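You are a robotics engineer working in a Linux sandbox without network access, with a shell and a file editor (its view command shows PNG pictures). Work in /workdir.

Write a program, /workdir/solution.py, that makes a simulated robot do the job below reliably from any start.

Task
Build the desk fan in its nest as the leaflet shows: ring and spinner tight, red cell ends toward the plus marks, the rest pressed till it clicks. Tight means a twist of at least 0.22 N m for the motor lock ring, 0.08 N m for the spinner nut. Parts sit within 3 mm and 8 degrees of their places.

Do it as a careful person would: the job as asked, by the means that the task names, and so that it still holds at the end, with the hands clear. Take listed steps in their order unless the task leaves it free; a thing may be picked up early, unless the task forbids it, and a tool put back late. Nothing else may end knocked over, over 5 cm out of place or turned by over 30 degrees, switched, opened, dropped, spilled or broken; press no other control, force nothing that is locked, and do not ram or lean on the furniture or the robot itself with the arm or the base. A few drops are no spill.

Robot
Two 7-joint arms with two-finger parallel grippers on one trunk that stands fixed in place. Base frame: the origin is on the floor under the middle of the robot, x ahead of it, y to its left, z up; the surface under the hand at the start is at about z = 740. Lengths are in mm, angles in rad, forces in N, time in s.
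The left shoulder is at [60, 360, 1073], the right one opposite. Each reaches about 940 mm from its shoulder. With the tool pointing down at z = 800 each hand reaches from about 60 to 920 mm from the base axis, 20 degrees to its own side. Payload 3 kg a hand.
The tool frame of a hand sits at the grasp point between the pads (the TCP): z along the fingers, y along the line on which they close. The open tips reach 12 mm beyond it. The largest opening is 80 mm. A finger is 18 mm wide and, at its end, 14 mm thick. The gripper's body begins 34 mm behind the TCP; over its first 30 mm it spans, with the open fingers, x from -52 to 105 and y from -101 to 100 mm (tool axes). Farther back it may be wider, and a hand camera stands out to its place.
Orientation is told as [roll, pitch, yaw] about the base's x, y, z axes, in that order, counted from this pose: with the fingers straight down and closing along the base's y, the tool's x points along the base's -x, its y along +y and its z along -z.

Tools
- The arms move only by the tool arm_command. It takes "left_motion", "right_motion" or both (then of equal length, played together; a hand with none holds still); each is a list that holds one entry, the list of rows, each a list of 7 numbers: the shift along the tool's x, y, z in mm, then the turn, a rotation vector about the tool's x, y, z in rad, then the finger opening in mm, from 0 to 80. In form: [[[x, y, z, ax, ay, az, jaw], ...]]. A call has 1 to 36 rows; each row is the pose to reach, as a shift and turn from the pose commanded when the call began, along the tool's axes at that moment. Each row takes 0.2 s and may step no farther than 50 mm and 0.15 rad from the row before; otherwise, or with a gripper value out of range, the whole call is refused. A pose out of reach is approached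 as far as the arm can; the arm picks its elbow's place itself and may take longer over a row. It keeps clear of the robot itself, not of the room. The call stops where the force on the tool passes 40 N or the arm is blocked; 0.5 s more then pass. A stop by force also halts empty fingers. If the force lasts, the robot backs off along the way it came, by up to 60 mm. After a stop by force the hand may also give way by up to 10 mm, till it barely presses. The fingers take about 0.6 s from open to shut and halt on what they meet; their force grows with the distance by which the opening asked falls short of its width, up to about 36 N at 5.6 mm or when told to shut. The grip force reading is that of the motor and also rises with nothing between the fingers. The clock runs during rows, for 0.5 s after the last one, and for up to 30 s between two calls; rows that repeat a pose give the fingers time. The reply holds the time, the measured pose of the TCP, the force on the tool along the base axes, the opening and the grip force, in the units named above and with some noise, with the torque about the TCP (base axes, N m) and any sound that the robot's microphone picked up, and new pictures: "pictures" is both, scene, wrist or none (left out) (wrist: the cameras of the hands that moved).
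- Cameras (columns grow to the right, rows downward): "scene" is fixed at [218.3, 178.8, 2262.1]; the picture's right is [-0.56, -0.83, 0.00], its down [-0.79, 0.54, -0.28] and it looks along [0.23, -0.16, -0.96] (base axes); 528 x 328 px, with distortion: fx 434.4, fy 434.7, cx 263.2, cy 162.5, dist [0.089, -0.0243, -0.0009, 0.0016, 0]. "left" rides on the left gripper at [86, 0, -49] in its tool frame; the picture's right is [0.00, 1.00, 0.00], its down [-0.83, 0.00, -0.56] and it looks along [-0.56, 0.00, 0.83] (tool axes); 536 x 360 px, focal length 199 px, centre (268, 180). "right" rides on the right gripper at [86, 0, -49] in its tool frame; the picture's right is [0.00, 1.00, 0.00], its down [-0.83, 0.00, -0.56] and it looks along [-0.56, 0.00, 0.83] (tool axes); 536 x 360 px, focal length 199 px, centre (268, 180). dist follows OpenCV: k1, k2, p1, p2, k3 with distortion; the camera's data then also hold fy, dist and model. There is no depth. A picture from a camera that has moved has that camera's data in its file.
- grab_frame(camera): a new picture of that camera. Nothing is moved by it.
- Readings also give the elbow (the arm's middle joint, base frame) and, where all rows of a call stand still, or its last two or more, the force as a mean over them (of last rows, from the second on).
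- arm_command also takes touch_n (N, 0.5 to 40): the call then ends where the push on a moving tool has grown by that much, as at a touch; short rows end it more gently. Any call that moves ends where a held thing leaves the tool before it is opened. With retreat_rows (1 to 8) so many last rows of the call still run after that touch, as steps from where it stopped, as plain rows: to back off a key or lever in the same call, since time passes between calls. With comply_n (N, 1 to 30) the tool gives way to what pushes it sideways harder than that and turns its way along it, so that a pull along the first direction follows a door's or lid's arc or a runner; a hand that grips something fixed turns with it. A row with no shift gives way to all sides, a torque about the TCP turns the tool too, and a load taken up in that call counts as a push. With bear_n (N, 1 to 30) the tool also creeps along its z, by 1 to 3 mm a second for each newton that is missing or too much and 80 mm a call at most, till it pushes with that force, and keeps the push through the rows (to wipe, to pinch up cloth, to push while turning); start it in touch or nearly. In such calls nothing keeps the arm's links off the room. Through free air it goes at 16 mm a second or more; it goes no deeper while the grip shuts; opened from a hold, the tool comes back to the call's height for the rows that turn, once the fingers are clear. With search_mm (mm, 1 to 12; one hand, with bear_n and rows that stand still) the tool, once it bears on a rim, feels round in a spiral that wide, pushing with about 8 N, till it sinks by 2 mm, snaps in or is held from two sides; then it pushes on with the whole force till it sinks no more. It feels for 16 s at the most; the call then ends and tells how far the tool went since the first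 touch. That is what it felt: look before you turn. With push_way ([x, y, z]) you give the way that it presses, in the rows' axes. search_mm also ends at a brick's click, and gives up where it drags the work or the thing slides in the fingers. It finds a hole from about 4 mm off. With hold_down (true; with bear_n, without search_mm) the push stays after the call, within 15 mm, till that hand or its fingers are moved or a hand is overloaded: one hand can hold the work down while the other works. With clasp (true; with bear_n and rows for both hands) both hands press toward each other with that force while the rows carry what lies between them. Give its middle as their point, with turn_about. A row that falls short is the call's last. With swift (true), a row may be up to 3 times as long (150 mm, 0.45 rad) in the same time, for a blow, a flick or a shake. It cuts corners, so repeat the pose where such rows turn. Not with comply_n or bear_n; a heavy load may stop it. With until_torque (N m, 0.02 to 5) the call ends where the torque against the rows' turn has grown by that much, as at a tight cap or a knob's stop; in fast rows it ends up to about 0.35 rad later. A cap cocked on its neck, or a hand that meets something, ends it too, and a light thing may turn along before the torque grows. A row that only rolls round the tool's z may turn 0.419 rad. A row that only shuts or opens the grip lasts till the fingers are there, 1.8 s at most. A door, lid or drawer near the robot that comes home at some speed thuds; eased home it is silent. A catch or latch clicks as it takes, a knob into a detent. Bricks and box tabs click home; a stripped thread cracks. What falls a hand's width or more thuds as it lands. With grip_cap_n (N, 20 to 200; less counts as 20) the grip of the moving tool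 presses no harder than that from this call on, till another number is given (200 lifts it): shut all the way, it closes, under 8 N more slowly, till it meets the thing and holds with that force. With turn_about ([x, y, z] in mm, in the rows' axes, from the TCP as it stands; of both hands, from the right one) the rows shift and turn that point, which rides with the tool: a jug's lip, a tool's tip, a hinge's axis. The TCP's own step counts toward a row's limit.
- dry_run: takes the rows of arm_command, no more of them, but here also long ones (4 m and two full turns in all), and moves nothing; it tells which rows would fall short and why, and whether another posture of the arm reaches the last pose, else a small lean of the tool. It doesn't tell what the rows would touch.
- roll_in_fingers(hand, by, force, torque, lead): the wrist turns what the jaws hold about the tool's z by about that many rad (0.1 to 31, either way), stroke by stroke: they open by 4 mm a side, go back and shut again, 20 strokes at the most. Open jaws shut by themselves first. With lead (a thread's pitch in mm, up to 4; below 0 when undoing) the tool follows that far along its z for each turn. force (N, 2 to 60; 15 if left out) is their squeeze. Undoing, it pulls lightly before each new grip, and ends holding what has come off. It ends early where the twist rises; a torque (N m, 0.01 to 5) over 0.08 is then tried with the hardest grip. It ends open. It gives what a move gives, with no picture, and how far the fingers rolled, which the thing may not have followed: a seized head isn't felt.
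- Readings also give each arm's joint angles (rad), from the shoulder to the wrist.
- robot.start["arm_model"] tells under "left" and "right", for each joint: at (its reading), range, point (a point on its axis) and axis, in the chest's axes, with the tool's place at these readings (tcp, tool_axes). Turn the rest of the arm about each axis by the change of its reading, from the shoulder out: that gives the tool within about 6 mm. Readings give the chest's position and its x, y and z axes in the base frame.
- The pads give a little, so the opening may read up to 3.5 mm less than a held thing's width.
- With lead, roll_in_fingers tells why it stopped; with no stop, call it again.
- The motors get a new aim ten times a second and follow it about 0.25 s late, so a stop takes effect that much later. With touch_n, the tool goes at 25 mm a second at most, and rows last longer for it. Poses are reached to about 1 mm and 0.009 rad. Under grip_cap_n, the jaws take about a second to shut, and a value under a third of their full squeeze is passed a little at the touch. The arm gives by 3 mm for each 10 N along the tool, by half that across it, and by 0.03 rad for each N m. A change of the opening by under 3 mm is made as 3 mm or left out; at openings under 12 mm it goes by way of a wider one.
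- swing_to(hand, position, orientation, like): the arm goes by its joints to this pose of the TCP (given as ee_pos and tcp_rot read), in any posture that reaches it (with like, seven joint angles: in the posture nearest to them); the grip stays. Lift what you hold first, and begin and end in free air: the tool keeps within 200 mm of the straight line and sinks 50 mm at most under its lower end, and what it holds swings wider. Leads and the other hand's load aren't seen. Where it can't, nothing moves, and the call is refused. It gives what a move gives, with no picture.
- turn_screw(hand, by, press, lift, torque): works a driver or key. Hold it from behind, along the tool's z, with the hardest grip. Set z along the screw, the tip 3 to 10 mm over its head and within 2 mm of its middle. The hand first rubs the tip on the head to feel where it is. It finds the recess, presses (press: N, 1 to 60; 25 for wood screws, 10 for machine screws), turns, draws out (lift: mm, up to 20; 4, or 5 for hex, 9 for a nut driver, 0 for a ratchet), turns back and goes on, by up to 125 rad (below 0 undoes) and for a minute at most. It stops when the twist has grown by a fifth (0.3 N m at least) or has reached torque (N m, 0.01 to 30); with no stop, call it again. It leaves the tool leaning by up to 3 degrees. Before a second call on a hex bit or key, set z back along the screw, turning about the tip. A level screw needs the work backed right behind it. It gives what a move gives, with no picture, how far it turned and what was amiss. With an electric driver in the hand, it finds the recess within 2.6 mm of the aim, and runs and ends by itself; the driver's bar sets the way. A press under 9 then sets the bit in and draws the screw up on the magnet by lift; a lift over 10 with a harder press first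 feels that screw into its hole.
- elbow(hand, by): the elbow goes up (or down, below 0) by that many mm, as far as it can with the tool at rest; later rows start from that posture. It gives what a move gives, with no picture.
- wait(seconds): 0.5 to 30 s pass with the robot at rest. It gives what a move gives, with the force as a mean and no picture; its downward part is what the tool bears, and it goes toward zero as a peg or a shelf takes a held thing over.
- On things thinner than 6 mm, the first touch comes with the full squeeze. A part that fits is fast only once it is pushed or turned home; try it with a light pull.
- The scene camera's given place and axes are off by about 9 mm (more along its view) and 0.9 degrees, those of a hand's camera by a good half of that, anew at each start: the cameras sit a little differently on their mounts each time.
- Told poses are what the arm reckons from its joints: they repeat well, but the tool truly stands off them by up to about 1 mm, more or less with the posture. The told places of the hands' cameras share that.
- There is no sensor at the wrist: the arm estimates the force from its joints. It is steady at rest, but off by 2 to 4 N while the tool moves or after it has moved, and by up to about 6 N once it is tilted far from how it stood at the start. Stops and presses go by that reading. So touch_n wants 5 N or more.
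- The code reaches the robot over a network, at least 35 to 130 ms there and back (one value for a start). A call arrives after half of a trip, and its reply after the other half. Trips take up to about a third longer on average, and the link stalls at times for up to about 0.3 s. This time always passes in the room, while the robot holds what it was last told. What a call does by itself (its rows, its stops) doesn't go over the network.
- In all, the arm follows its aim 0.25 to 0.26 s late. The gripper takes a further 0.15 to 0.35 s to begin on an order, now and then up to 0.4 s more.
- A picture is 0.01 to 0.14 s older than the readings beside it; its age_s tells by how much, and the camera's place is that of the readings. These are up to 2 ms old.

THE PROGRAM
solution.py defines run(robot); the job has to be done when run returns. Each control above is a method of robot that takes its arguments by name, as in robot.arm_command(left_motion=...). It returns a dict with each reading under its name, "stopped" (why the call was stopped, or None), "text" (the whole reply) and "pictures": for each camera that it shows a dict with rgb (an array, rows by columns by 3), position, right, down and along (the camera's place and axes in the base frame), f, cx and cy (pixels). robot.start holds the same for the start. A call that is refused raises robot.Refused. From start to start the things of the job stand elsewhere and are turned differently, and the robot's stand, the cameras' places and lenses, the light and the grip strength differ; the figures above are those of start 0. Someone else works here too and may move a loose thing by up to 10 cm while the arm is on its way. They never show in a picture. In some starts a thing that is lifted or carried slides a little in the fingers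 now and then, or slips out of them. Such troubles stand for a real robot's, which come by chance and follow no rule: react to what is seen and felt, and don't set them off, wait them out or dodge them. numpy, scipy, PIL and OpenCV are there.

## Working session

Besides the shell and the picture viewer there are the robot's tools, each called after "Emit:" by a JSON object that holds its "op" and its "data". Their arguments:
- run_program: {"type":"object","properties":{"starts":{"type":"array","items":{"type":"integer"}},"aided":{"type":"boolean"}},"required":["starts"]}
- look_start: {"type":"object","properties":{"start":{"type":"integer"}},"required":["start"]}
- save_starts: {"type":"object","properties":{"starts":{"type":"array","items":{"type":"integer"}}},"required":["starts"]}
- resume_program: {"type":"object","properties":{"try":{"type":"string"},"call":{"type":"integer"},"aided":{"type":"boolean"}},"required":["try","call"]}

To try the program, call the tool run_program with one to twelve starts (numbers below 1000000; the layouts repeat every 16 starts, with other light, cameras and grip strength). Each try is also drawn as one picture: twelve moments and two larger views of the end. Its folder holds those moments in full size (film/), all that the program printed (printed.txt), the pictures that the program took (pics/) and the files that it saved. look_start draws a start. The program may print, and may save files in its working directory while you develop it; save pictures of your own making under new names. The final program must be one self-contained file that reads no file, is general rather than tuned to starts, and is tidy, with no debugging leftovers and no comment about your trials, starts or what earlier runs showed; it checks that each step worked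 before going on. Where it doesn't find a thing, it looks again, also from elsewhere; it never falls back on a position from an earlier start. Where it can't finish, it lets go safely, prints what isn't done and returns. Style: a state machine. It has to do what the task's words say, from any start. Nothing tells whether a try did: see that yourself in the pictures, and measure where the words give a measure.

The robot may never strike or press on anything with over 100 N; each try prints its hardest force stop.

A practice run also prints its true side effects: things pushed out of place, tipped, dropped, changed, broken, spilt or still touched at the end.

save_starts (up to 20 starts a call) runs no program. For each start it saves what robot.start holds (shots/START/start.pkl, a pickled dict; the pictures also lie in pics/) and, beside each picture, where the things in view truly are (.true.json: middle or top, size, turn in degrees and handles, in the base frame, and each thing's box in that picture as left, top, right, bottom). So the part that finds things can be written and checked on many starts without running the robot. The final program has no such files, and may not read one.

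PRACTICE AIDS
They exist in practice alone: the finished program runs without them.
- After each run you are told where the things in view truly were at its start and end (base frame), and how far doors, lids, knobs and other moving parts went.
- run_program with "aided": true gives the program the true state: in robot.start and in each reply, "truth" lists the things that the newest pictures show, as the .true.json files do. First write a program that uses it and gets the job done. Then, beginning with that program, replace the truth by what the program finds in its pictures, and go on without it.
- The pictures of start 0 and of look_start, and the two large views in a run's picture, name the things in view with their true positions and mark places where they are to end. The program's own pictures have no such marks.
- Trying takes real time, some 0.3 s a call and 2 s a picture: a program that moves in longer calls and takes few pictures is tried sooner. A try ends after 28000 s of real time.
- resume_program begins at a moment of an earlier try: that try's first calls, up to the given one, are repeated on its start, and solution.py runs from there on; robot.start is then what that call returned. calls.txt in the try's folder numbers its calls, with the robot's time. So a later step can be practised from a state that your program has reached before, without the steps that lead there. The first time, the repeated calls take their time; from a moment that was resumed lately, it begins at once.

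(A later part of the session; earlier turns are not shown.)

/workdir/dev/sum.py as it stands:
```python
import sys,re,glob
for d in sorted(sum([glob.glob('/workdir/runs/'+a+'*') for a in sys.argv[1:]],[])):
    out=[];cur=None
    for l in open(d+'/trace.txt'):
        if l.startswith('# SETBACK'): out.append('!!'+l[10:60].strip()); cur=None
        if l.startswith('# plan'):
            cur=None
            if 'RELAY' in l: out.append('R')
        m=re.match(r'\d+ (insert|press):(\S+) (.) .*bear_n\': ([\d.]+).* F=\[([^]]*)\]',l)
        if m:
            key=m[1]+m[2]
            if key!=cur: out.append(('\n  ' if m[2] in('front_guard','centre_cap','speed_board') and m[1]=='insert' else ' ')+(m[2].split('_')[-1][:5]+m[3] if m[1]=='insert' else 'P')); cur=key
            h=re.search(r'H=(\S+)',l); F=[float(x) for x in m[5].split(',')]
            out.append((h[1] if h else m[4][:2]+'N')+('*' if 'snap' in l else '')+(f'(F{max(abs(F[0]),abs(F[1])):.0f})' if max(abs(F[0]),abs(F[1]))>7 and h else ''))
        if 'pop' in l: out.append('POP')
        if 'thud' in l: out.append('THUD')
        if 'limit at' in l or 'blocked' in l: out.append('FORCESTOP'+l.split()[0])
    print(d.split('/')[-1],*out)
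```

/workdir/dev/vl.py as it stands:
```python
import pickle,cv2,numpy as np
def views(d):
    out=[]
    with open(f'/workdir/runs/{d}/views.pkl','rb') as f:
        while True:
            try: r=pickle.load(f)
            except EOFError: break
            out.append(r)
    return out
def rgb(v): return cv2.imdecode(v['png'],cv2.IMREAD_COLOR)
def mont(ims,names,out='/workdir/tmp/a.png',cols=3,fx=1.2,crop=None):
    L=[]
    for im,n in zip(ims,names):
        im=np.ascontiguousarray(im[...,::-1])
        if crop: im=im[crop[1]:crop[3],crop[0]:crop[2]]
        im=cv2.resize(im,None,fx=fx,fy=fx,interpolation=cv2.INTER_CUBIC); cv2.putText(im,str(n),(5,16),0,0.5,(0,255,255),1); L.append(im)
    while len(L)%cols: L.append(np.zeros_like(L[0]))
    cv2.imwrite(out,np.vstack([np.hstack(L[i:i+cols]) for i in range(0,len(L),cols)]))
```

Emit:
{"op": "run_program", "data": {"starts": [138,140,143,144,145,146,147,148,149,150,151,152]}}

```text
start 138: the program ran to its end; ended at 1130 s after 478 calls; force stops 0; side effects: none; picture: runs/031_start138/film.png
truly, at the start (base frame, mm): fan motor middle [418.0, -44.0, 769.0], turned -61.0 degrees; fan propeller middle [767.0, -171.0, 750.0], turned 170.0 degrees; front guard middle [692.0, 234.0, 763.0], turned 96.0 degrees; speed board middle [472.0, -132.0, 756.0], turned -3.0 degrees; motor lock ring middle [415.0, 69.0, 750.0], turned 27.0 degrees; spinner nut middle [566.0, -229.0, 747.0], turned 154.0 degrees; centre cap middle [398.0, 185.0, 745.0], turned -4.0 degrees; retaining cap middle [451.0, 390.0, 746.0], turned -25.0 degrees; retaining cap middle [382.0, 7.0, 746.0], turned -119.0 degrees; retaining cap middle [495.0, -193.0, 746.0], turned -51.0 degrees; retaining cap middle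 [544.0, 254.0, 746.0], turned 17.0 degrees; battery cell middle [787.0, -350.0, 749.0], turned -60.0 degrees; battery cell middle [420.0, -310.0, 749.0], turned 46.0 degrees; foot cover middle [648.0, 387.0, 750.0], turned 9.0 degrees; speed knob middle [651.0, 495.0, 748.0], turned 52.0 degrees; desk fan body middle [598.0, 30.0, 773.0], turned -90.0 degrees
truly, at the end (base frame, mm): fan propeller middle [633.0, 29.0, 788.0], turned -176.0 degrees; front guard middle [635.0, 29.0, 809.0], turned 90.0 degrees; retaining cap middle [574.0, -32.0, 797.0], turned -103.0 degrees; retaining cap middle [697.0, -32.0, 797.0], turned -36.0 degrees; foot cover middle [511.0, 29.0, 766.0], turned -90.0 degrees; speed knob middle [512.0, 29.0, 784.0], turned 7.0 degrees; desk fan cell holder middle [565.0, -315.0, 745.0], turned -90.0 degrees
retaining cap: it is nowhere to be seen
The fan is built.
clock 1130.2 calls 478

start 140: the program ran to its end; ended at 1002 s after 418 calls; force stops 0; side effects: none; picture: runs/031_start140/film.png
truly, at the start (base frame, mm): fan motor middle [373.0, 239.0, 769.0], turned 147.0 degrees; fan propeller middle [643.0, -38.0, 750.0], turned -77.0 degrees; front guard middle [646.0, 389.0, 763.0], turned 7.0 degrees; speed board middle [375.0, -157.0, 756.0], turned 81.0 degrees; motor lock ring middle [474.0, -290.0, 750.0], turned 48.0 degrees; spinner nut middle [411.0, 25.0, 747.0], turned 1.0 degrees; centre cap middle [467.0, 424.0, 745.0], turned -80.0 degrees; retaining cap middle [468.0, 615.0, 746.0], turned -166.0 degrees; retaining cap middle [361.0, 123.0, 746.0], turned 68.0 degrees; retaining cap middle [360.0, 8.0, 746.0], turned 40.0 degrees; retaining cap middle [453.0, 562.0, 746.0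], turned -43.0 degrees; battery cell middle [475.0, -4.0, 749.0], turned -49.0 degrees; battery cell middle [449.0, -82.0, 749.0], turned 150.0 degrees; foot cover middle [632.0, 552.0, 750.0], turned 160.0 degrees; speed knob middle [458.0, 349.0, 748.0], turned 134.0 degrees; desk fan cell holder middle [515.0, -165.0, 745.0], turned -90.0 degrees
truly, at the end (base frame, mm): front guard middle [586.0, 179.0, 809.0], turned 0.0 degrees; motor lock ring middle [585.0, 180.0, 766.0], turned 61.0 degrees; retaining cap middle [647.0, 241.0, 797.0], turned 98.0 degrees; foot cover middle [461.0, 180.0, 766.0], turned 90.0 degrees; speed knob middle [462.0, 180.0, 784.0], turned 119.0 degrees
The fan is built.
clock 1001.8 calls 418

start 143: the program ran to its end; ended at 1123 s after 470 calls; force stops 0; side effects: none; picture: runs/031_start143/film.png
truly, at the start (base frame, mm): fan motor middle [487.0, 119.0, 769.0], turned -81.0 degrees; fan propeller middle [576.0, -185.0, 750.0], turned 70.0 degrees; front guard middle [695.0, 255.0, 763.0], turned -87.0 degrees; speed board middle [846.0, -180.0, 756.0], turned 118.0 degrees; motor lock ring middle [781.0, -292.0, 750.0], turned 0.0 degrees; spinner nut middle [480.0, -396.0, 747.0], turned 20.0 degrees; centre cap middle [560.0, 309.0, 745.0], turned -58.0 degrees; retaining cap middle [831.0, 194.0, 746.0], turned -146.0 degrees; retaining cap middle [483.0, -39.0, 746.0], turned -172.0 degrees; retaining cap middle [499.0, 255.0, 746.0], turned -167.0 degrees; retaining cap middle [461.0, 235.0, 746.0], turned -61.0 degrees; battery cell middle [490.0, -308.0, 749.0], turned 157.0 degrees; battery cell middle [545.0, -403.0, 749.0], turned -123.0 degrees; foot cover middle [707.0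, 454.0, 750.0], turned -24.0 degrees; speed knob middle [574.0, 181.0, 748.0], turned 80.0 degrees; desk fan cell holder middle [615.0, -315.0, 745.0], turned -90.0 degrees
truly, at the end (base frame, mm): fan propeller middle [685.0, 32.0, 788.0], turned 85.0 degrees; front guard middle [685.0, 29.0, 809.0], turned -90.0 degrees; speed board middle [561.0, 30.0, 771.0], turned 90.0 degrees; motor lock ring middle [685.0, 29.0, 766.0], turned 11.0 degrees; spinner nut middle [685.0, 29.0, 806.0], turned 53.0 degrees; retaining cap middle [746.0, -33.0, 797.0], turned 171.0 degrees; retaining cap middle [623.0, -32.0, 797.0], turned -76.0 degrees; foot cover middle [561.0, 29.0, 766.0], turned -90.0 degrees; desk fan cell holder middle [615.0, -315.0, 745.0], turned -90.0 degrees
centre cap: it is not where it was seen
The fan is built.
clock 1123.1 calls 470

start 144: the program ran to its end; ended at 1331 s after 566 calls; force stops 0; side effects: none; picture: runs/031_start144/film.png
truly, at the start (base frame, mm): fan motor middle [481.0, -200.0, 769.0], turned -37.0 degrees; fan propeller middle [781.0, -308.0, 750.0], turned -28.0 degrees; front guard middle [743.0, 258.0, 763.0], turned -1.0 degrees; speed board middle [515.0, -441.0, 756.0], turned -13.0 degrees; motor lock ring middle [473.0, 69.0, 750.0], turned 131.0 degrees; spinner nut middle [549.0, -358.0, 747.0], turned 152.0 degrees; centre cap middle [477.0, 180.0, 745.0], turned -65.0 degrees; retaining cap middle [511.0, -25.0, 746.0], turned -92.0 degrees; retaining cap middle [586.0, 197.0, 746.0], turned 98.0 degrees; retaining cap middle [637.0, -156.0, 746.0], turned -41.0 degrees; retaining cap middle [569.0, 269.0, 746.0], turned -85.0 degrees; battery cell middle [685.0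, -174.0, 749.0], turned -89.0 degrees; battery cell middle [452.0, -63.0, 749.0], turned -47.0 degrees; foot cover middle [628.0, 484.0, 750.0], turned -102.0 degrees; speed knob middle [625.0, 307.0, 748.0], turned -134.0 degrees; desk fan cell holder middle [615.0, -315.0, 745.0], turned -90.0 degrees
truly, at the end (base frame, mm): fan propeller middle [689.0, 30.0, 788.0], turned 2.0 degrees; front guard middle [686.0, 29.0, 809.0], turned 0.0 degrees; motor lock ring middle [686.0, 30.0, 766.0], turned 53.0 degrees; spinner nut middle [686.0, 30.0, 806.0], turned -173.0 degrees; centre cap middle [686.0, 29.0, 832.0], turned -65.0 degrees; retaining cap middle [747.0, 91.0, 797.0], turned 103.0 degrees; retaining cap middle [747.0, -32.0, 797.0], turned -40.0 degrees; retaining cap middle [624.0, -32.0, 797.0], turned -116.0 degrees; foot cover middle [562.0, 30.0, 766.0], turned -90.0 degrees; speed knob middle [562.0, 30.0, 784.0], turned -163.0 degrees; desk fan cell holder middle [615.0, -315.0, 745.0], turned -90.0 degrees
motor lock ring: it is not where it was seen
retaining cap: the part slipped out of the fingers
The fan is built.
clock 1330.7 calls 566

start 145: the program ran to its end; ended at 1070 s after 435 calls; force stops 0; side effects: none; picture: runs/031_start145/film.png
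truly, at the start (base frame, mm): fan motor middle [772.0, 66.0, 769.0], turned -24.0 degrees; fan propeller middle [690.0, -89.0, 750.0], turned -167.0 degrees; front guard middle [715.0, 393.0, 763.0], turned 18.0 degrees; speed board middle [465.0, -181.0, 756.0], turned -74.0 degrees; motor lock ring middle [811.0, -125.0, 750.0], turned -109.0 degrees; spinner nut middle [518.0, -119.0, 747.0], turned -62.0 degrees; centre cap middle [543.0, 615.0, 745.0], turned -66.0 degrees; retaining cap middle [568.0, 464.0, 746.0], turned 109.0 degrees; retaining cap middle [421.0, 207.0, 746.0], turned -1.0 degrees; retaining cap middle [495.0, 424.0, 746.0], turned -135.0 degrees; retaining cap middle [421.0, 13.0, 746.0], turned 161.0 degrees; battery cell middle [652.0, -275.0, 749.0], turned -104.0 degrees; battery cell middle [525.0, -26.0, 749.0], turned -19.0 degrees; foot cover middle [477.0, 527.0, 750.0], turned -174.0 degrees; speed knob middle [409.0, 373.0, 748.0], turned 116.0 degrees; desk fan cell holder middle [565.0, -215.0, 745.0], turned -90.0 degrees
truly, at the end (base frame, mm): fan propeller middle [633.0, 127.0, 788.0], turned -153.0 degrees; front guard middle [635.0, 129.0, 809.0], turned 0.0 degrees; motor lock ring middle [635.0, 129.0, 766.0], turned -101.0 degrees; centre cap middle [635.0, 129.0, 832.0], turned -112.0 degrees; retaining cap middle [573.0, 68.0, 797.0], turned 64.0 degrees; retaining cap middle [697.0, 191.0, 797.0], turned 14.0 degrees; retaining cap middle [574.0, 191.0, 797.0], turned -165.0 degrees; retaining cap middle [696.0, 68.0, 797.0], turned 175.0 degrees; foot cover middle [511.0, 129.0, 766.0], turned 90.0 degrees; speed knob middle [512.0, 129.0, 784.0], turned 86.0 degrees
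The fan is built.
clock 1070.0 calls 435

start 146: the program ran to its end; ended at 1058 s after 430 calls; force stops 0; side effects: none; picture: runs/031_start146/film.png
truly, at the start (base frame, mm): fan motor middle [493.0, -249.0, 769.0], turned -58.0 degrees; fan propeller middle [731.0, -146.0, 750.0], turned -19.0 degrees; front guard middle [638.0, 311.0, 763.0], turned -83.0 degrees; speed board middle [759.0, -304.0, 756.0], turned -28.0 degrees; motor lock ring middle [498.0, -128.0, 750.0], turned 37.0 degrees; spinner nut middle [420.0, -102.0, 747.0], turned 152.0 degrees; centre cap middle [418.0, 392.0, 745.0], turned 155.0 degrees; retaining cap middle [456.0, 317.0, 746.0], turned 174.0 degrees; retaining cap middle [748.0, 294.0, 746.0], turned 164.0 degrees; retaining cap middle [619.0, -89.0, 746.0], turned 26.0 degrees; retaining cap middle [518.0, 231.0, 746.0], turned -104.0 degrees; battery cell middle [483.0, -393.0, 749.0], turned -30.0 degrees; battery cell middle [439.0, -299.0, 749.0], turned -82.0 degrees; foot cover middle [632.0, 519.0, 750.0], turned -111.0 degrees; speed knob middle [512.0, 284.0, 748.0], turned -72.0 degrees; desk fan cell holder middle [565.0, -265.0, 745.0], turned -90.0 degrees
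truly, at the end (base frame, mm): front guard middle [635.0, 79.0, 809.0], turned -90.0 degrees; motor lock ring middle [635.0, 80.0, 766.0], turned 31.0 degrees; retaining cap middle [697.0, 18.0, 797.0], turned 26.0 degrees; retaining cap middle [574.0, 141.0, 797.0], turned -104.0 degrees; foot cover middle [511.0, 80.0, 766.0], turned -90.0 degrees; speed knob middle [512.0, 80.0, 784.0], turned -87.0 degrees
The fan is built.
clock 1058.2 calls 430

start 147: the program ran to its end; ended at 1152 s after 477 calls; force stops 1, the hardest at 40 N; side effects: none; picture: runs/031_start147/film.png
truly, at the start (base frame, mm): fan motor middle [584.0, -191.0, 769.0], turned 47.0 degrees; fan propeller middle [854.0, -238.0, 750.0], turned -10.0 degrees; front guard middle [781.0, 219.0, 763.0], turned 85.0 degrees; speed board middle [892.0, -356.0, 756.0], turned 59.0 degrees; motor lock ring middle [505.0, -222.0, 750.0], turned 90.0 degrees; spinner nut middle [734.0, -415.0, 747.0], turned -26.0 degrees; centre cap middle [589.0, 182.0, 745.0], turned 112.0 degrees; retaining cap middle [651.0, 210.0, 746.0], turned -37.0 degrees; retaining cap middle [855.0, 99.0, 746.0], turned 172.0 degrees; retaining cap middle [513.0, 173.0, 746.0], turned -36.0 degrees; retaining cap middle [509.0, 25.0, 746.0], turned -150.0 degrees; battery cell middle [522.0, -132.0, 749.0], turned 61.0 degrees; battery cell middle [604.0, -290.0, 749.0], turned -92.0 degrees; foot cover middle [757.0, 446.0, 750.0], turned -73.0 degrees; speed knob middle [544.0, 235.0, 748.0], turned 44.0 degrees; desk fan body middle [698.0, -20.0, 773.0], turned -90.0 degrees
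truly, at the end (base frame, mm): fan propeller middle [738.0, -19.0, 788.0], turned 24.0 degrees; front guard middle [736.0, -21.0, 809.0], turned 90.0 degrees; motor lock ring middle [735.0, -21.0, 766.0], turned 89.0 degrees; spinner nut middle [736.0, -21.0, 806.0], turned 7.0 degrees; centre cap middle [736.0, -21.0, 832.0], turned 97.0 degrees; retaining cap middle [674.0, 41.0, 797.0], turned -52.0 degrees; retaining cap middle [797.0, 41.0, 797.0], turned 153.0 degrees; retaining cap middle [674.0, -82.0, 797.0], turned -62.0 degrees; retaining cap middle [797.0, -82.0, 797.0], turned -166.0 degrees; foot cover middle [611.0, -21.0, 766.0], turned -90.0 degrees; speed knob middle [612.0, -21.0, 784.0], turned 28.0 degrees; desk fan cell holder middle [665.0, -365.0, 745.0], turned -90.0 degrees
battery cell: it is not where it was seen
The fan is built.
clock 1151.5 calls 477

start 148: the program ran to its end; ended at 1059 s after 449 calls; force stops 0; side effects: none; picture: runs/031_start148/film.png
truly, at the start (base frame, mm): fan motor middle [465.0, -244.0, 769.0], turned 104.0 degrees; fan propeller middle [655.0, -250.0, 750.0], turned -90.0 degrees; front guard middle [566.0, 212.0, 763.0], turned -82.0 degrees; speed board middle [778.0, -325.0, 756.0], turned 37.0 degrees; motor lock ring middle [592.0, -461.0, 750.0], turned -83.0 degrees; spinner nut middle [378.0, -336.0, 747.0], turned 53.0 degrees; centre cap middle [439.0, 225.0, 745.0], turned -46.0 degrees; retaining cap middle [350.0, 38.0, 746.0], turned 111.0 degrees; retaining cap middle [389.0, -167.0, 746.0], turned -139.0 degrees; retaining cap middle [357.0, 92.0, 746.0], turned 72.0 degrees; retaining cap middle [685.0, 326.0, 746.0], turned 17.0 degrees; battery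 cell middle [746.0, -164.0, 749.0], turned -97.0 degrees; battery cell middle [426.0, -464.0, 749.0], turned -115.0 degrees; foot cover middle [505.0, 411.0, 750.0], turned 155.0 degrees; speed knob middle [352.0, 149.0, 748.0], turned 42.0 degrees; desk fan cell holder middle [515.0, -365.0, 745.0], turned -90.0 degrees
truly, at the end (base frame, mm): fan propeller middle [587.0, -24.0, 788.0], turned -75.0 degrees; front guard middle [586.0, -21.0, 809.0], turned -90.0 degrees; speed board middle [462.0, -21.0, 771.0], turned 90.0 degrees; motor lock ring middle [586.0, -21.0, 766.0], turned -67.0 degrees; centre cap middle [586.0, -21.0, 832.0], turned -63.0 degrees; retaining cap middle [524.0, 41.0, 797.0], turned 127.0 degrees; retaining cap middle [647.0, -82.0, 797.0], turned -124.0 degrees; retaining cap middle [524.0, -82.0, 797.0], turned 66.0 degrees; foot cover middle [462.0, -21.0, 766.0], turned 90.0 degrees; speed knob middle [462.0, -21.0, 784.0], turned 27.0 degrees; desk fan cell holder middle [515.0, -365.0, 745.0], turned -90.0 degrees
The fan is built.
clock 1059.0 calls 449

start 149: the program ran to its end; ended at 1102 s after 457 calls; force stops 0; side effects: none; picture: runs/031_start149/film.png
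truly, at the start (base frame, mm): fan motor middle [515.0, 29.0, 769.0], turned -4.0 degrees; fan propeller middle [801.0, -154.0, 750.0], turned 125.0 degrees; front guard middle [836.0, 306.0, 763.0], turned -85.0 degrees; speed board middle [820.0, -291.0, 756.0], turned 60.0 degrees; motor lock ring middle [673.0, -139.0, 750.0], turned -178.0 degrees; spinner nut middle [544.0, -278.0, 747.0], turned 86.0 degrees; centre cap middle [683.0, 542.0, 745.0], turned 8.0 degrees; retaining cap middle [639.0, 229.0, 746.0], turned -26.0 degrees; retaining cap middle [604.0, 390.0, 746.0], turned 151.0 degrees; retaining cap middle [542.0, 370.0, 746.0], turned 46.0 degrees; retaining cap middle [507.0, 235.0, 746.0], turned 8.0 degrees; battery cell middle [545.0, -200.0, 749.0], turned -72.0 degrees; battery cell middle [745.0, -396.0, 749.0], turned 112.0 degrees; foot cover middle [687.0, 446.0, 750.0], turned 3.0 degrees; speed knob middle [681.0, 327.0, 748.0], turned -133.0 degrees; desk fan cell holder middle [665.0, -265.0, 745.0], turned -90.0 degrees
truly, at the end (base frame, mm): fan propeller middle [733.0, 81.0, 788.0], turned 140.0 degrees; front guard middle [735.0, 79.0, 809.0], turned -99.0 degrees; motor lock ring middle [735.0, 80.0, 766.0], turned 106.0 degrees; centre cap middle [735.0, 79.0, 832.0], turned -27.0 degrees; retaining cap middle [797.0, 141.0, 797.0], turned -56.0 degrees; retaining cap middle [674.0, 141.0, 797.0], turned -180.0 degrees; retaining cap middle [674.0, 18.0, 797.0], turned 16.0 degrees; retaining cap middle [797.0, 18.0, 797.0], turned -41.0 degrees; foot cover middle [611.0, 80.0, 766.0], turned -90.0 degrees; speed knob middle [612.0, 79.0, 784.0], turned -163.0 degrees
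The fan is built.
clock 1102.5 calls 457

start 150: the program ran to its end; ended at 1049 s after 439 calls; force stops 0; side effects: none; picture: runs/031_start150/film.png
truly, at the start (base frame, mm): fan motor middle [426.0, -73.0, 769.0], turned 150.0 degrees; fan propeller middle [619.0, -106.0, 750.0], turned -137.0 degrees; front guard middle [544.0, 352.0, 763.0], turned -85.0 degrees; speed board middle [367.0, -146.0, 756.0], turned -132.0 degrees; motor lock ring middle [567.0, -316.0, 750.0], turned 135.0 degrees; spinner nut middle [311.0, -141.0, 747.0], turned -85.0 degrees; centre cap middle [321.0, 345.0, 745.0], turned -113.0 degrees; retaining cap middle [342.0, -7.0, 746.0], turned -40.0 degrees; retaining cap middle [396.0, 390.0, 746.0], turned 142.0 degrees; retaining cap middle [659.0, 303.0, 746.0], turned 166.0 degrees; retaining cap middle [339.0, 297.0, 746.0], turned -56.0 degrees; battery cell middle [485.0, -109.0, 749.0], turned -77.0 degrees; battery cell middle [378.0, -359.0, 749.0], turned 25.0 degrees; foot cover middle [460.0, 527.0, 750.0], turned -169.0 degrees; speed knob middle [417.0, 290.0, 748.0], turned 58.0 degrees; desk fan body middle [498.0, 130.0, 773.0], turned -90.0 degrees
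truly, at the end (base frame, mm): fan propeller middle [534.0, 126.0, 788.0], turned -122.0 degrees; front guard middle [535.0, 129.0, 809.0], turned -90.0 degrees; speed board middle [412.0, 129.0, 771.0], turned -90.0 degrees; motor lock ring middle [535.0, 129.0, 766.0], turned 160.0 degrees; centre cap middle [535.0, 129.0, 833.0], turned -145.0 degrees; retaining cap middle [597.0, 67.0, 797.0], turned -11.0 degrees; retaining cap middle [474.0, 68.0, 797.0], turned 7.0 degrees; retaining cap middle [597.0, 190.0, 797.0], turned 149.0 degrees; retaining cap middle [474.0, 191.0, 797.0], turned -73.0 degrees; foot cover middle [411.0, 129.0, 766.0], turned 90.0 degrees; speed knob middle [412.0, 129.0, 784.0], turned 72.0 degrees
The fan is built.
clock 1049.5 calls 439

start 151: the program ran to its end; ended at 1084 s after 463 calls; force stops 0; side effects: none; picture: runs/031_start151/film.png
truly, at the start (base frame, mm): fan motor middle [462.0, 121.0, 769.0], turned 121.0 degrees; fan propeller middle [702.0, -30.0, 750.0], turned -75.0 degrees; front guard middle [785.0, 408.0, 763.0], turned -68.0 degrees; speed board middle [748.0, -153.0, 756.0], turned -75.0 degrees; motor lock ring middle [867.0, -184.0, 750.0], turned -15.0 degrees; spinner nut middle [730.0, -227.0, 747.0], turned -99.0 degrees; centre cap middle [592.0, 432.0, 745.0], turned 73.0 degrees; retaining cap middle [498.0, 375.0, 746.0], turned 96.0 degrees; retaining cap middle [483.0, 204.0, 746.0], turned -133.0 degrees; retaining cap middle [512.0, 519.0, 746.0], turned -153.0 degrees; retaining cap middle [485.0, 475.0, 746.0], turned 79.0 degrees; battery cell middle [829.0, 61.0, 749.0], turned 32.0 degrees; battery cell middle [504.0, -67.0, 749.0], turned 54.0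 degrees; foot cover middle [596.0, 593.0, 750.0], turned -71.0 degrees; speed knob middle [734.0, 559.0, 748.0], turned -134.0 degrees; desk fan cell holder middle [615.0, -165.0, 745.0], turned -90.0 degrees
truly, at the end (base frame, mm): fan propeller middle [687.0, 177.0, 788.0], turned -59.0 degrees; front guard middle [686.0, 180.0, 809.0], turned -90.0 degrees; centre cap middle [686.0, 180.0, 832.0], turned 43.0 degrees; retaining cap middle [747.0, 241.0, 797.0], turned -118.0 degrees; retaining cap middle [624.0, 118.0, 797.0], turned 163.0 degrees; retaining cap middle [624.0, 241.0, 797.0], turned 52.0 degrees; foot cover middle [562.0, 179.0, 766.0], turned -90.0 degrees; speed knob middle [562.0, 179.0, 784.0], turned -163.0 degrees
The fan is built.
clock 1084.4 calls 463

start 152: the program ran to its end; ended at 1039 s after 428 calls; force stops 0; side effects: none; picture: runs/031_start152/film.png
truly, at the start (base frame, mm): fan motor middle [429.0, -135.0, 769.0], turned 79.0 degrees; fan propeller middle [741.0, -112.0, 750.0], turned -29.0 degrees; front guard middle [709.0, 360.0, 763.0], turned -92.0 degrees; speed board middle [559.0, -40.0, 756.0], turned -59.0 degrees; motor lock ring middle [434.0, 69.0, 750.0], turned 60.0 degrees; spinner nut middle [448.0, -208.0, 747.0], turned -68.0 degrees; centre cap middle [421.0, 355.0, 745.0], turned 147.0 degrees; retaining cap middle [487.0, 474.0, 746.0], turned -13.0 degrees; retaining cap middle [554.0, 280.0, 746.0], turned 178.0 degrees; retaining cap middle [518.0, 427.0, 746.0], turned -177.0 degrees; retaining cap middle [406.0, 444.0, 746.0], turned -60.0 degrees; battery cell middle [603.0, -353.0, 749.0], turned -37.0 degrees; battery cell middle [754.0, -313.0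, 749.0], turned -62.0 degrees; foot cover middle [651.0, 497.0, 750.0], turned -2.0 degrees; speed knob middle [481.0, 263.0, 748.0], turned 29.0 degrees; desk fan cell holder middle [565.0, -215.0, 745.0], turned -90.0 degrees
truly, at the end (base frame, mm): fan propeller middle [638.0, 129.0, 788.0], turned -12.0 degrees; front guard middle [635.0, 129.0, 809.0], turned -90.0 degrees; speed board middle [512.0, 129.0, 771.0], turned -90.0 degrees; motor lock ring middle [635.0, 129.0, 766.0], turned -36.0 degrees; retaining cap middle [574.0, 191.0, 797.0], turned -43.0 degrees; retaining cap middle [697.0, 191.0, 797.0], turned 147.0 degrees; retaining cap middle [697.0, 67.0, 797.0], turned 153.0 degrees; foot cover middle [511.0, 129.0, 766.0], turned -90.0 degrees; speed knob middle [512.0, 129.0, 784.0], turned 88.0 degrees
The fan is built.
clock 1038.7 calls 428
```

```bash
cd /workdir; python3 dev/sum.py 031 | cut -c1-250 | grep -E "start|guard"; grep -E "front_guard|# plan|# fan" runs/031_start149/trace.txt | grep -B3 -A3 "front_guard" | cut -c1-230 | sed 's/ q3=[-0-9.]*//' | head -50; cat dev/off.py; ls runs/031_start149/film
```

```text
031_start138  motorr 0.1 -0.1  P 8N  ringl 4.1  P 8N  proper -0.0 -0.0  P 8N  nutr 4.9  P 8N 
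  guardl -0.1 -0.2  P 8N  capl -0.4 -1.8*  capl -0.2 -1.9*  capl -0.1* -0.1 !!choose it is nowhere to be seen  capl 0.6 -0.6* 
031_start140  motorr -0.1 -0.2  P 8N  ringr 4.0  P 8N  proper -0.2 -0.2  P 8N  nutr 5.4  P 8N 
  guardl -0.3 -0.3  P 8N  capl -0.7* -1.0  capl 0.2 -1.4*  capl -0.1 -1.1*(F8)  capl -1.0* -1.0 
031_start143  motorl 5.3 0.0  P 8N  ringr 4.6  P 8N  proper -0.2 0.0  P 8N  nutr 5.4  P 8N 
  guardl -0.2 -0.2  P 8N  capl 0.3 -0.6*  capr 0.6 -0.6*  capl 0.4 -0.9*(F8)  capl 0.1* 0.1 !!approach it is not where it was seen 
031_start144  motorr 11.3 11.1(F9)  P 8N !!approach it is not where it was seen  ringr 4.9(F9)  P 8N  proper 26.3(F7) -0.2(F7)  P 8N  nutr 5.8  P 8N 
  guardl -0.2 -0.2  P 8N !!carry the part slipped out of the fingers  capl 0.3 -0.7*  capr -1.1 -2.7*  capl 0.2 -0.8*  capl 1.2 0.2* 
031_start145  motorl 0.2 0.2  P 8N  ringr 4.4  P 8N  proper -0.1 -0.3  P 8N  nutr 5.5  P 8N 
  guardl 0.1 -0.1  P 8N  capl 0.2 -1.0*  capl 0.0 -1.9*  capl -0.7* -0.7  capl 0.4 -0.7* 
031_start146  motorr -0.2 -0.2  P 8N  ringl 4.4  P 8N  proper -0.1 -0.1  P 8N  nutl 5.5  P 8N 
  guardl -0.2 0.1  P 8N  capl 0.4 -0.7*  capl 0.0 -1.7*  capl 0.1 -0.5*  capl 1.0 0.4* 
031_start147  motorr -0.0 -0.0  P 8N  ringr 4.0  P 8N  proper 26.1 -0.1(F10)  P 8N  nutr 5.8  P 8N 
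  guardl 0.1 0.1  P 8N R FORCESTOP203  capl -0.0 -0.7*  capr 0.3 -0.9*  capl 0.2 0.0  capr 0.9 -1.2* 
031_start148  motorr 13.2 0.6 0.4  P 8N  ringr 4.3  P 8N  proper 17.9 -0.3  P 8N  nutl 5.8  P 8N 
  guardr -0.4 -0.4  P 8N  capl -1.7* -1.9(F8)  capl -2.6* -4.1  capl 2.1 -1.1*(F9)  capl -1.6*(F8) -1.6(F10) 
031_start149  motorl -0.3 -0.3  P 8N R  ringl 5.5  P 8N  proper 13.3 -0.2  P 8N R  nutl 5.6  P 8N 
  guardl 1.9 -0.0  P 8N  capl -1.1 -2.3*  capl 0.5* 0.3  capl -0.2* -0.2  capl 0.9 0.0* 
031_start150  motorl -0.2 -0.2  P 8N  ringr 3.6  P 8N  propel -0.1 -0.1  P 8N  nutl 5.4  P 8N 
  guardl -0.0 -0.1  P 8N  capl -1.1* -1.2  capl -0.4* -0.6  capr 0.3 -0.7*  capl 0.4 -0.7* 
031_start151  motorl -0.2 -0.3  P 8N R  ringl 4.4  P 8N  propel 26.3 0.8  P 8N R  nutl 6.1  P 8N 
  guardl -0.0 -0.1  P 8N  capl -1.0* -1.1(F8)  capl 0.4 -1.6*  capl -0.4 -1.1*  capl 0.1 -0.8* 
031_start152  motorl 11.3 8.4  P 8N  ringr 4.1  P 8N  proper 0.1 0.1  P 8N  nutr 4.8  P 8N 
  guardl -0.2 -0.3  P 8N  capl 0.2 -0.9*  capl 0.1 -1.0*  capl 1.3 0.1*  capl 0.1 -0.9* 
# plan 0 left final [ 630. -140.  756.] 26 42.0 yaw -1.57 pitch 0.00 -> [734.  80. 799.] yaw -1.31 cost 0.1 cpu 0.1
# fan left [734.52  79.95] -0.003 goal [734.52  79.95]
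# plan 0 left final [835. 305. 785.] 42 58.0 yaw -0.96 pitch -0.13 -> [735.  80. 786.] yaw -1.05 cost 1.1 cpu 0.1
194 measure:front_guard l t=643.5 n=1  p=[734.8, 80.3, 889.5] r=[0.0, 0.004, -1.356] F=[1.7, -1.9, -1.3] Tz=-0.21 w=0.0 
195 measure:front_guard l t=645.1 n=5  p=[620.6, 63.2, 890.3] r=[0.0, -0.005, -1.057] F=[2.2, -2.1, -0.8] Tz=0.3 w=80.2 
196 measure:front_guard l t=646.1 n=2 {'pictures': 'wrist'} p=[620.3, 63.4, 860.2] r=[-0.002, -0.002, -1.054] F=[2.4, -1.5, -0.1] Tz=0.06 w=80.2 
# fan left [734.48  79.61] -0.0023 goal [734.48  79.61]
197 approach:front_guard l t=646.9 n=1  p=[620.3, 63.5, 889.7] r=[-0.004, -0.002, -1.054] F=[0.8, -1.2, 0.1] Tz=0.1 w=80.2 
198 approach:front_guard l t=649.5 n=10  p=[863.7, 264.6, 890.2] r=[-0.003, -0.129, -0.96] F=[3.9, -0.5, -0.9] Tz=-0.1 w=80.2 
199 approach:front_guard l t=650.7 n=3 {'pictures': 'wrist'} p=[863.7, 265.0, 828.1] r=[0.0, -0.129, -0.96] F=[2.0, -1.5, 1.0] Tz=-0.09 w=80.2 
200 approach:front_guard l t=651.9 n=3 {'pictures': 'wrist'} p=[835.1, 305.8, 818.1] r=[0.0, -0.131, -0.96] F=[2.1, 0.3, -0.2] Tz=0.1 w=80.2 
201 pick:front_guard l t=653.7 n=1  p=[834.8, 306.5, 804.9] r=[-0.002, -0.129, -0.836] F=[2.1, -0.1, -0.4] Tz=-0.03 w=58.1 
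202 pick:front_guard l t=655.3 n=5 {'touch_n': 12} p=[835.3, 306.4, 789.1] r=[-0.002, -0.129, -0.836] F=[2.2, -0.1, -0.4] Tz=0.23 w=58.1 
203 pick:front_guard l t=656.1 n=1 {'touch_n': 12} p=[835.2, 306.2, 785.2] r=[-0.002, -0.129, -0.836] F=[1.8, -0.4, 1.0] Tz=0.22 w=58.1 
204 pick:front_guard l t=657.7 n=3  p=[835.2, 306.3, 785.3] r=[-0.002, -0.129, -0.836] F=[2.0, 0.1, 0.7] Tz=0.23 w=40.3 
205 carry:front_guard l t=659.7 n=7  p=[834.5, 305.9, 870.6] r=[-0.002, -0.129, -0.836] F=[-0.1, -0.5, -1.2] Tz=0.07 w=40.3 H=39.3 
206 carry:front_guard l t=662.3 n=10  p=[733.6, 79.6, 870.3] r=[0.002, -0.133, -1.049] F=[2.7, 0.9, -0.4] Tz=-0.05 w=40.3 H=39.0 
207 insert:front_guard l t=663.1 n=1  p=[734.2, 79.2, 860.0] r=[0.002, -0.133, -1.049] F=[2.2, -0.3, 0.5] Tz=0.03 w=40.3 H=28.7 
208 insert:front_guard l t=664.9 n=6 {'touch_n': 9} p=[733.7, 79.5, 846.7] r=[0.002, -0.133, -1.049] F=[1.8, -1.0, -0.7] Tz=0.13 w=40.3 H=15.4 
209 insert:front_guard l t=666.6 n=9 {'touch_n': 7} p=[734.4, 79.4, 844.2] r=[0.002, -0.133, -1.049] F=[0.4, 0.0, -0.9] Tz=0.14 w=40.3 H=12.9 stopped in row 6 (left hand): the force on the tool changed by as much as was a
210 insert:front_guard l t=668.4 n=6 {'bear_n': 8} p=[734.5, 79.6, 833.2] r=[0.005, -0.135, -1.058] F=[6.8, -0.1, 0.2] Tz=-0.15 w=40.3 H=1.9 
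211 insert:front_guard l t=670.6 n=8 {'bear_n': 12.0} p=[734.8, 80.1, 831.3] r=[0.002, -0.136, -1.056] F=[-0.9, 1.5, 12.1] Tz=-0.16 w=40.3 H=-0.0 
212 insert:front_guard l t=672.8 n=3  p=[734.6, 80.2, 831.3] r=[0.002, -0.136, -1.058] F=[1.0, -1.5, -0.4] Tz=0.18 w=49.4 
213 insert:front_guard l t=674.4 n=5  p=[733.9, 79.2, 854.2] r=[0.004, -0.127, -1.049] F=[1.2, -0.3, -1.3] Tz=0.04 w=49.4 
214 insert:front_guard l t=675.2 n=1  p=[735.0, 80.0, 861.1] r=[0.002, -0.136, -1.058] F=[3.5, -0.4, 0.4] Tz=0.08 w=49.4 
215 press:front_guard l t=676.7 n=1  p=[735.2, 79.7, 865.6] r=[-0.005, 0.003, -1.061] F=[2.5, -0.9, 0.1] Tz=-0.01 w=0.0 
216 press:front_guard l t=677.8 n=2 {'touch_n': 9} p=[734.7, 79.3, 853.5] r=[-0.005, 0.003, -1.061] F=[3.8, -0.6, 1.1] Tz=0.2 w=0.0 
217 press:front_guard l t=680.4 n=10 {'bear_n': 8} p=[735.1, 79.5, 843.5] r=[0.0, 0.0, -1.059] F=[0.9, 2.0, 8.4] Tz=-0.04 w=0.0 
218 press:front_guard l t=682.0 n=5  p=[734.3, 79.7, 869.2] r=[-0.003, 0.0, -1.059] F=[1.4, -0.2, -0.8] Tz=0.04 w=0.0 
# plan 0 left final [637. 229. 755.] 16 32.0 yaw -1.83 pitch 0.00 -> [796. 141. 790.] yaw -2.36 cost 1.0 cpu 0.4
# fan left [734.08  80.11] 0.0031 goal [795.39 141.8 ]
# plan 0 left final [505. 235. 757.] 16 32.0 yaw -2.88 pitch 0.26 -> [796.  19. 790.] yaw 2.62 cost 4.8 cpu 1.2
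"""offline harness"""
import sys,glob,os,pickle,time; sys.path.insert(0,'/workdir/dev')
from vl import views as _views, rgb as _rgb, mont
import types
def load(*files):
    m=types.ModuleType('S'); sys.modules['S']=m
    exec(compile(''.join(open('/workdir/src/'+f+'.py').read() for f in files),'S','exec'),m.__dict__); return m
S=load(*[os.path.basename(f)[:-3] for f in sorted(glob.glob('/workdir/src/p*.py')) if 'job' not in f])
np=S.np; cv2=S.cv2
class FakeLink: pass
def arms_for(d):
    l=FakeLink(); l.reply=pickle.load(open('/workdir/shots/0/start.pkl','rb'))
    A={h:S.Arm(l,h) for h in('left','right')}
    f=f'/workdir/runs/{d}/cal.pkl'; cal=pickle.load(open(f,'rb')) if os.path.exists(f) else {}
    for h,a in A.items(): a.mount=S.Pose(*cal[h]) if h in cal else S.Pose(np.zeros(3),np.eye(3))
    for h,a in A.items(): a.white=cal.get('white'+h,np.ones(3,np.float32))
    return A
def mk(rec,A):
    a=A[rec['hand']]; a.link.reply=dict(rec,pictures={rec['hand']:dict(rec['pic'],rgb=_rgb(rec))})
    v=S.View(a); v.tag=rec['tag']; v.truth=rec.get('truth',[]); v.rec=rec; return v
def run_views(d,pick=lambda i,r:True):
    A=arms_for(d); return A,[mk(r,A) for i,r in enumerate(_views(d)) if pick(i,r)]
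RUNS=[os.path.basename(os.path.dirname(f)) for f in sorted(glob.glob('/workdir/runs/*/views.pkl'))]

PAL=dict(MINT=(180,255,200),BLACK=(0,0,0),GREEN=(0,90,0),TEAL=(0,255,230),SKY=(130,190,255),BLUE=(0,0,255),PINK=(255,140,200),RED=(255,0,0),ORANGE=(255,140,0),GOLD=(255,255,0),DARK=(70,70,70),PALE=(255,255,255))
def labels(v):
    im=np.zeros(v.rgb.shape,np.uint8); im[:]=(120,0,120)
    for c in S.Colour: im[v.mask((c,))>0]=PAL[c.name]
    im[v.open==0]//=2
    return im
def true_pose(t):
    R=S.spin(np.radians(t['yaw'])); z=t['foot_top_z'][0]
    return S.Pose(np.array([t['centre'][0],t['centre'][1],740. if abs(z-740)<1.5 else z])-(R@[3.5,0.3,0] if 'propeller' in t['name'] else 0),R)
KIND={k.name:k for k in S.KINDS if not k.fallen}
def overlay(v,kind,pose,half=None,size=330):
    p=pose.point([0,0,kind.tall/2]); c=v.project(p); half=half or max(max(kind.half)*1.35,kind.tall*0.6)+3
    s=half*199/max(v.camera.local(p)[2],30); k=size/2/s
    im=cv2.warpAffine(v.rgb.astype(np.uint8),np.array([[1/k,0,c[0]-s],[0,1/k,c[1]-s]]),(size,size),flags=cv2.INTER_CUBIC|cv2.WARP_INVERSE_MAP)
    im=(255*(im/255.)**0.75).astype(np.uint8)
    for patch in kind.looks:
        _,px,n=S.outline(v,patch,pose)
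        for q in px: cv2.circle(im,tuple(np.rint((q-c+s)*k*8).astype(int)),8,(255,255,0) if patch.colours else (255,0,0),-1,cv2.LINE_AA,3)
    return im

_ARMS={}
def close_pairs(name=None):
    for d,n,t,r0,r1 in pickle.load(open('/workdir/tmp/close.pkl','rb')):
        if name and n!=name: continue
        A=_ARMS.setdefault(d,None) or arms_for(d); _ARMS[d]=A
        yield d,n,true_pose(t),[mk(r0,A),mk(r1,A)]
00_0s.png
01_34s.png
02_62s.png
03_100s.png
04_130s.png
05_185s.png
06_266s.png
07_407s.png
08_573s.png
09_806s.png
10_943s.png
11_1102s.png
```

```bash
cd /workdir; cat src/p7_find.py src/p8_table.py
```

```text
# ---------------------------------------------------------------------------------------------
# Finding parts
# ---------------------------------------------------------------------------------------------

def in_front(view, corners, near=30.0):
    """The corners of a convex shape, cut off where it comes too near the camera's plane."""
    depths = view.camera.local(corners)[:, 2] - near
    far = depths >= 0
    share = (depths[far, None] / (depths[far, None] - depths[~far]))[..., None]
    cuts = corners[far, None] * (1 - share) + corners[~far] * share
    return np.vstack([corners[far], cuts.reshape(-1, 3)])


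def outline(view, patch, pose):
    """Points along a patch's outline, their pixels and outward normals, as far as the view shows them."""
    corners = pose.point(patch.corners)
    sight = view.camera.pos - corners.mean(axis=0)
    turned_away = patch.facing is not None and pose.rot @ patch.facing @ sight < 0.3 * np.linalg.norm(sight)
    corners = in_front(view, corners)
    if turned_away or len(corners) < 3:
        return np.zeros((0, 3)), np.zeros((0, 2)), np.zeros((0, 2))
    pixels = view.project(corners)
    hull = cv2.convexHull(pixels.astype(np.float32), returnPoints=False).ravel()
    hull = np.r_[hull, hull[0]]
    sides = np.diff(pixels[hull], axis=0)
    lengths = np.linalg.norm(sides, axis=1) + 1e-9
    ends = np.r_[0, np.cumsum(lengths)]
    count = int(np.clip(ends[-1] / 2.5, 10, 160))
    stops = (np.arange(count) + 0.5) * ends[-1] / count
    side = np.searchsorted(ends, stops) - 1
    share = ((stops - ends[side]) / lengths[side])[:, None]
    points = corners[hull[side]] * (1 - share) + corners[hull[side + 1]] * share
    normals = sides[side, ::-1] * [1, -1] / lengths[side, None]
    pixels = view.project(points)
    shown = view.shows(pixels + 2 * normals) & view.shows(pixels - 2 * normals)
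    return points[shown], pixels[shown], normals[shown]


def likeness(views, kind, pose):
    """For each patch in view, from 0 to 1, how well the pictures agree with it."""
    scores = []
    for patch in kind.looks:
        edges, fills = [], []
        for view in views:
            _, pixels, normals = outline(view, patch, pose)
            if len(pixels):
                field = view.field(patch)
                middle = view.project(pose.point(patch.corners.mean(axis=0)))
                size = np.linalg.norm(pixels - middle, axis=1, keepdims=True)
                inside = sample(field, pixels - np.minimum(0.6 * size, 2.0) * normals)
                outside = sample(field, pixels + np.clip(0.13 * size, 2.5, 4.0) * normals)
                edges += list(np.clip(inside - outside, 0, 1) if patch.edged else np.ones(len(pixels)))
                within = np.vstack([middle + share * (pixels - middle) for share in (0.45, 0.75)])
                fills += list(sample(field, within)[view.shows(within)])
        if len(edges) >= 6:
            scores.append(np.mean(edges) * (np.mean(fills) if patch.filled and fills else 1))
        else:
            scores.append(np.nan)
    return np.array(scores)


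def edge_offsets(view, patch, pixels, normals, within):
    """How far along each normal the patch's edge is seen, and whether it is."""
    steps = np.arange(-within - 2.0, within + 2.1, 0.5)
    rays = pixels[:, None] + steps[:, None] * normals[:, None]
    shades, field = sample(view.rgb, rays), sample(view.field(patch), rays)
    slope = np.linalg.norm(shades[:, 5:-3] - shades[:, 3:-5], axis=2)
    inside, outside = field[:, :-8], field[:, 8:]
    agrees = np.clip(inside - (0.4 if patch.colours and within < 5 else 1) * outside, 0, 1) * view.shows(rays[:, 4:-4])
    best = np.argmax(np.sqrt(slope) * agrees * np.exp(-(steps[4:-4] / within) ** 2 / 2), axis=1)
    offsets = np.array([summit(row, index) for row, index in zip(slope, best)]) / 2 - within
    return offsets, agrees[np.arange(len(best)), best] > 0.5


def align(views, kind, pose, ways=np.eye(3)[:2], axes=UP[None]):
    """The pose, shifted along `ways` and turned about `axes`, that lays the outlines on the edges seen."""
    for within in (7, 4, 2.5, 2.5):
        rates, offsets = [], []
        for view, patch in product(views, [patch for patch in kind.looks if patch.edged]):
            points, pixels, normals = outline(view, patch, pose)
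            if len(points):
                offset, seen = edge_offsets(view, patch, pixels, normals, within)
                motions = [*ways, *(np.cross(axis, points - pose.pos) / 50 for axis in axes)]
                rate = [((view.project(points + motion) - pixels) * normals).sum(axis=1) for motion in motions]
                rates += list(np.transpose(rate)[seen])
                offsets += list(offset[seen])
        if len(offsets) < 6:
            break
        rates, offsets, change = np.array(rates), np.array(offsets), np.zeros(len(ways) + len(axes))
        for scale in (within, within / 2, 0.7, 0.7):
            weighted = rates.T / (1 + ((offsets - rates @ change) / scale) ** 2)
            change = np.linalg.solve(weighted @ rates + 0.1 * np.eye(len(change)), weighted @ offsets)
        pose = pose.turned(change[len(ways):] @ axes / 50, pose.pos)
        pose = Pose(pose.pos + change[:len(ways)] @ ways, pose.rot)
    return pose


def swung(view, kind, pose):
    """The pose of a long part that may have swung about the line between the pads, or None."""
    axes = view.tool.rot.T
    poses = [pose.turned(angle * axes[1], view.tool.pos) for angle in np.arange(-0.24, 0.24, 0.012)]
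    pose = align([view], kind, max(poses, key=lambda pose: np.nansum(likeness([view], kind, pose))), axes, axes[1:])
    return pose if all(likeness([view], kind, pose) > 0.4) else None


def measure_by_part(views, fan, step):
    """The body's pose from a part that sits in it, or None; a cell has play along its length."""
    place = place_of(step, fan)
    pose = align(views, step.kind, place, place.rot.T[1:2] if step.kind is CELL else np.eye(3)[:2])
    return Pose(fan.pos + pose.pos - place.pos, fan.rot) if likeness(views, step.kind, pose)[0] > 0.4 else None


def overhead(views, field, points):
    """A field of the pictures as it would be seen from above at these points; steep views count most."""
    total, weight = np.zeros((2, *points.shape[:2]), np.float32)
    for view in views:
        pixels = view.project(points)
        sight = view.camera.pos - points
        steep = (sight[..., 2] ** 2 / (sight ** 2).sum(axis=2)) ** 3 * view.shows(pixels)
        total += steep * sample(field(view), pixels)
        weight += steep
    return total / (weight + 1e-4)


def stencil(corners):
    """Two filters: the mean inside this outline, and the mean in a band round it."""
    size = int(np.linalg.norm(corners[:, :2], axis=1).max() / CELL_SIZE) + 6
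    blob = np.zeros((2 * size + 1, 2 * size + 1), np.uint8)
    cv2.fillConvexPoly(blob, cv2.convexHull(np.rint(corners[:, 1::-1] / CELL_SIZE + size).astype(np.int32)), 1)
    gap = ndimage.distance_transform_edt(blob == 0)
    band = (gap > 1.5) & (gap < 4)
    return np.float32(blob / blob.sum()), np.float32(band / band.sum())


def candidates(views, kind, grid, ground, allowed):
    """Points of a grid at which a part of this kind may stand, with bare ground round it."""
    key = kind.looks[0]
    flat = overhead(views, lambda view: view.field(key), grid + key.corners[:, 2].mean() * UP)
    answers = []
    for yaw in np.arange(16) * PI / 16 if abs(kind.half[0] - kind.half[1]) > 5 else [0]:
        blob, band = stencil(key.corners @ spin(yaw).T)
        answers.append(cv2.filter2D(flat, -1, blob - band) * np.minimum(2 * cv2.filter2D(ground, -1, band), 1))
    answer = blur(np.max(answers, axis=0), 0.8)
    peaks = (answer == ndimage.maximum_filter(answer, 9)) & (answer > 0.2) & allowed
    return grid[peaks][np.argsort(-answer[peaks])[:10]]


def examine(views, kind, point):
    """The part of this kind that best fits the pictures near a point."""
    poses = [Pose(point, spin(yaw)) for yaw in np.arange(0, kind.symmetry or 0.1, PI / 18)]
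    pose = max(poses, key=lambda pose: np.nansum(likeness(views, kind, pose)))
    pose = align(views, kind, pose, axes=UP[None] * (kind.symmetry > 0))
    scores = likeness(views, kind, pose)
    key = scores[0] * np.nanprod([score for patch, score in zip(kind.looks[1:], scores[1:]) if not patch.edged])
    # Any shaded side looks half like the hole of a lying part, so only a clear one counts.
    details = [score ** 3 / 2 if kind.fallen == 1 and not patch.colours else score - 0.25
               for patch, score in zip(kind.looks[1:], scores[1:]) if patch.edged]
    return Part(kind, pose, float(key - (0.4 if kind.fallen else 0.25) + np.nansum(details)) if key > 0.35 else 0.0)


def best_match(views, kinds, near):
    """The part that close pictures show about this point, or None."""
    starts = near + np.array([(0, 0, 0), (5, 0, 0), (-5, 0, 0), (0, 5, 0), (0, -5, 0)])
    part = max((examine(views, kind, start) for kind in kinds for start in starts), key=lambda part: part.evidence)
    return part if part.evidence > 0.1 else None


def find_parts(views, kinds, grid, allowed=True):
    """The parts that the pictures show on a grid; of two that would overlap, the likelier counts."""
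    def nearest(kind, point):
        showing = [view for view in views if len(outline(view, kind.looks[0], Pose(point, np.eye(3)))[0]) >= 6]
        return sorted(showing, key=lambda view: np.linalg.norm(view.camera.pos - point))[:3]

    ground = overhead(views, lambda view: view.mask((GREEN,)), grid)
    guesses = [examine(nearest(kind, point), kind, point)
               for kind in kinds for point in candidates(views, kind, grid, ground, allowed)]
    parts = []
    for guess in sorted(guesses, key=lambda part: -part.evidence):
        if guess.evidence > 0.25 and not any(part.covers(guess.pose.pos, 5) or guess.covers(part.pose.pos, 5)
                                          for part in parts):
            parts.append(guess)
    return parts


# ---------------------------------------------------------------------------------------------
# The table
# ---------------------------------------------------------------------------------------------

FLAT_THING, CARTON, LEAFLET, LEAFLET_SLOPE = 14.0, 118.0, 270.0, 1.45


def bare_cells(views):
    """The map's cells in which some picture shows the table's own top."""
    bare = np.zeros(MAP_SHAPE, bool)
    for view in views:
        pixels = view.project(GRID)
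        bare |= (sample(view.mask((GREEN,)), pixels) > 0.5) & view.shows(pixels)
    return bare


def table_top(bare):
    """The rectangle round the largest bare stretch."""
    labels, count = ndimage.label(ndimage.binary_opening(bare, iterations=3))
    if not count:
        raise Setback("the table is not to be seen")
    largest = np.argwhere(labels == 1 + np.bincount(labels.ravel())[1:].argmax())
    corners = cv2.boxPoints(cv2.minAreaRect(largest[:, ::-1].astype(np.int32)))
    return cv2.fillConvexPoly(np.zeros(MAP_SHAPE, np.uint8), corners.astype(np.int32), 1) > 0


def large_things(views, unknown):
    """The height of each cell under the things at the table's back: a brown carton and the leaning leaflet."""
    labels, _ = ndimage.label(ndimage.binary_opening(unknown, iterations=7))
    large = (labels > 0) & (np.bincount(labels.ravel())[labels] * CELL_SIZE ** 2 > 12000)
    large = ndimage.maximum_filter(ndimage.binary_dilation(large, iterations=7, mask=unknown), 5)
    brown = blur(overhead(views, lambda view: view.mask((GOLD, ORANGE)), GRID) * large, 8) > 0.15
    ramp = np.minimum(5 + LEAFLET_SLOPE * CELL_SIZE * np.cumsum(large, axis=0), LEAFLET)
    return large * np.where(brown, CARTON, ramp)


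def map_table(views, fan, done, kinds):
    """The loose parts, the clutter, and the cells on which a part may be set down."""
    def clear_of(parts, margin):
        gaps = Terrain(Clutter(), fan, done, parts).gaps(GRID[::2, ::2].reshape(-1, 3)).min(axis=1)
        return (gaps > margin).reshape(GRID[::2, ::2].shape[:2]).repeat(2, axis=0).repeat(2, axis=1)

    bare = bare_cells(views)
    top = table_top(bare)
    inner = ndimage.binary_erosion(top, iterations=3)
    parts = find_parts(views, [kind for kind in kinds if kind.radius > 55], GRID, inner & clear_of([], 2))
    heights = large_things(views, inner & ~bare & clear_of(parts, 15))
    parts += find_parts(views, [kind for kind in kinds if kind.radius <= 55], GRID,
                        inner & clear_of(parts, 2) & (heights == 0))
    flat = ndimage.binary_opening(inner & ~bare & clear_of(parts, 12), iterations=4)
    return parts, Clutter(np.maximum(heights, FLAT_THING * flat)), ndimage.binary_erosion(top, iterations=16)
```

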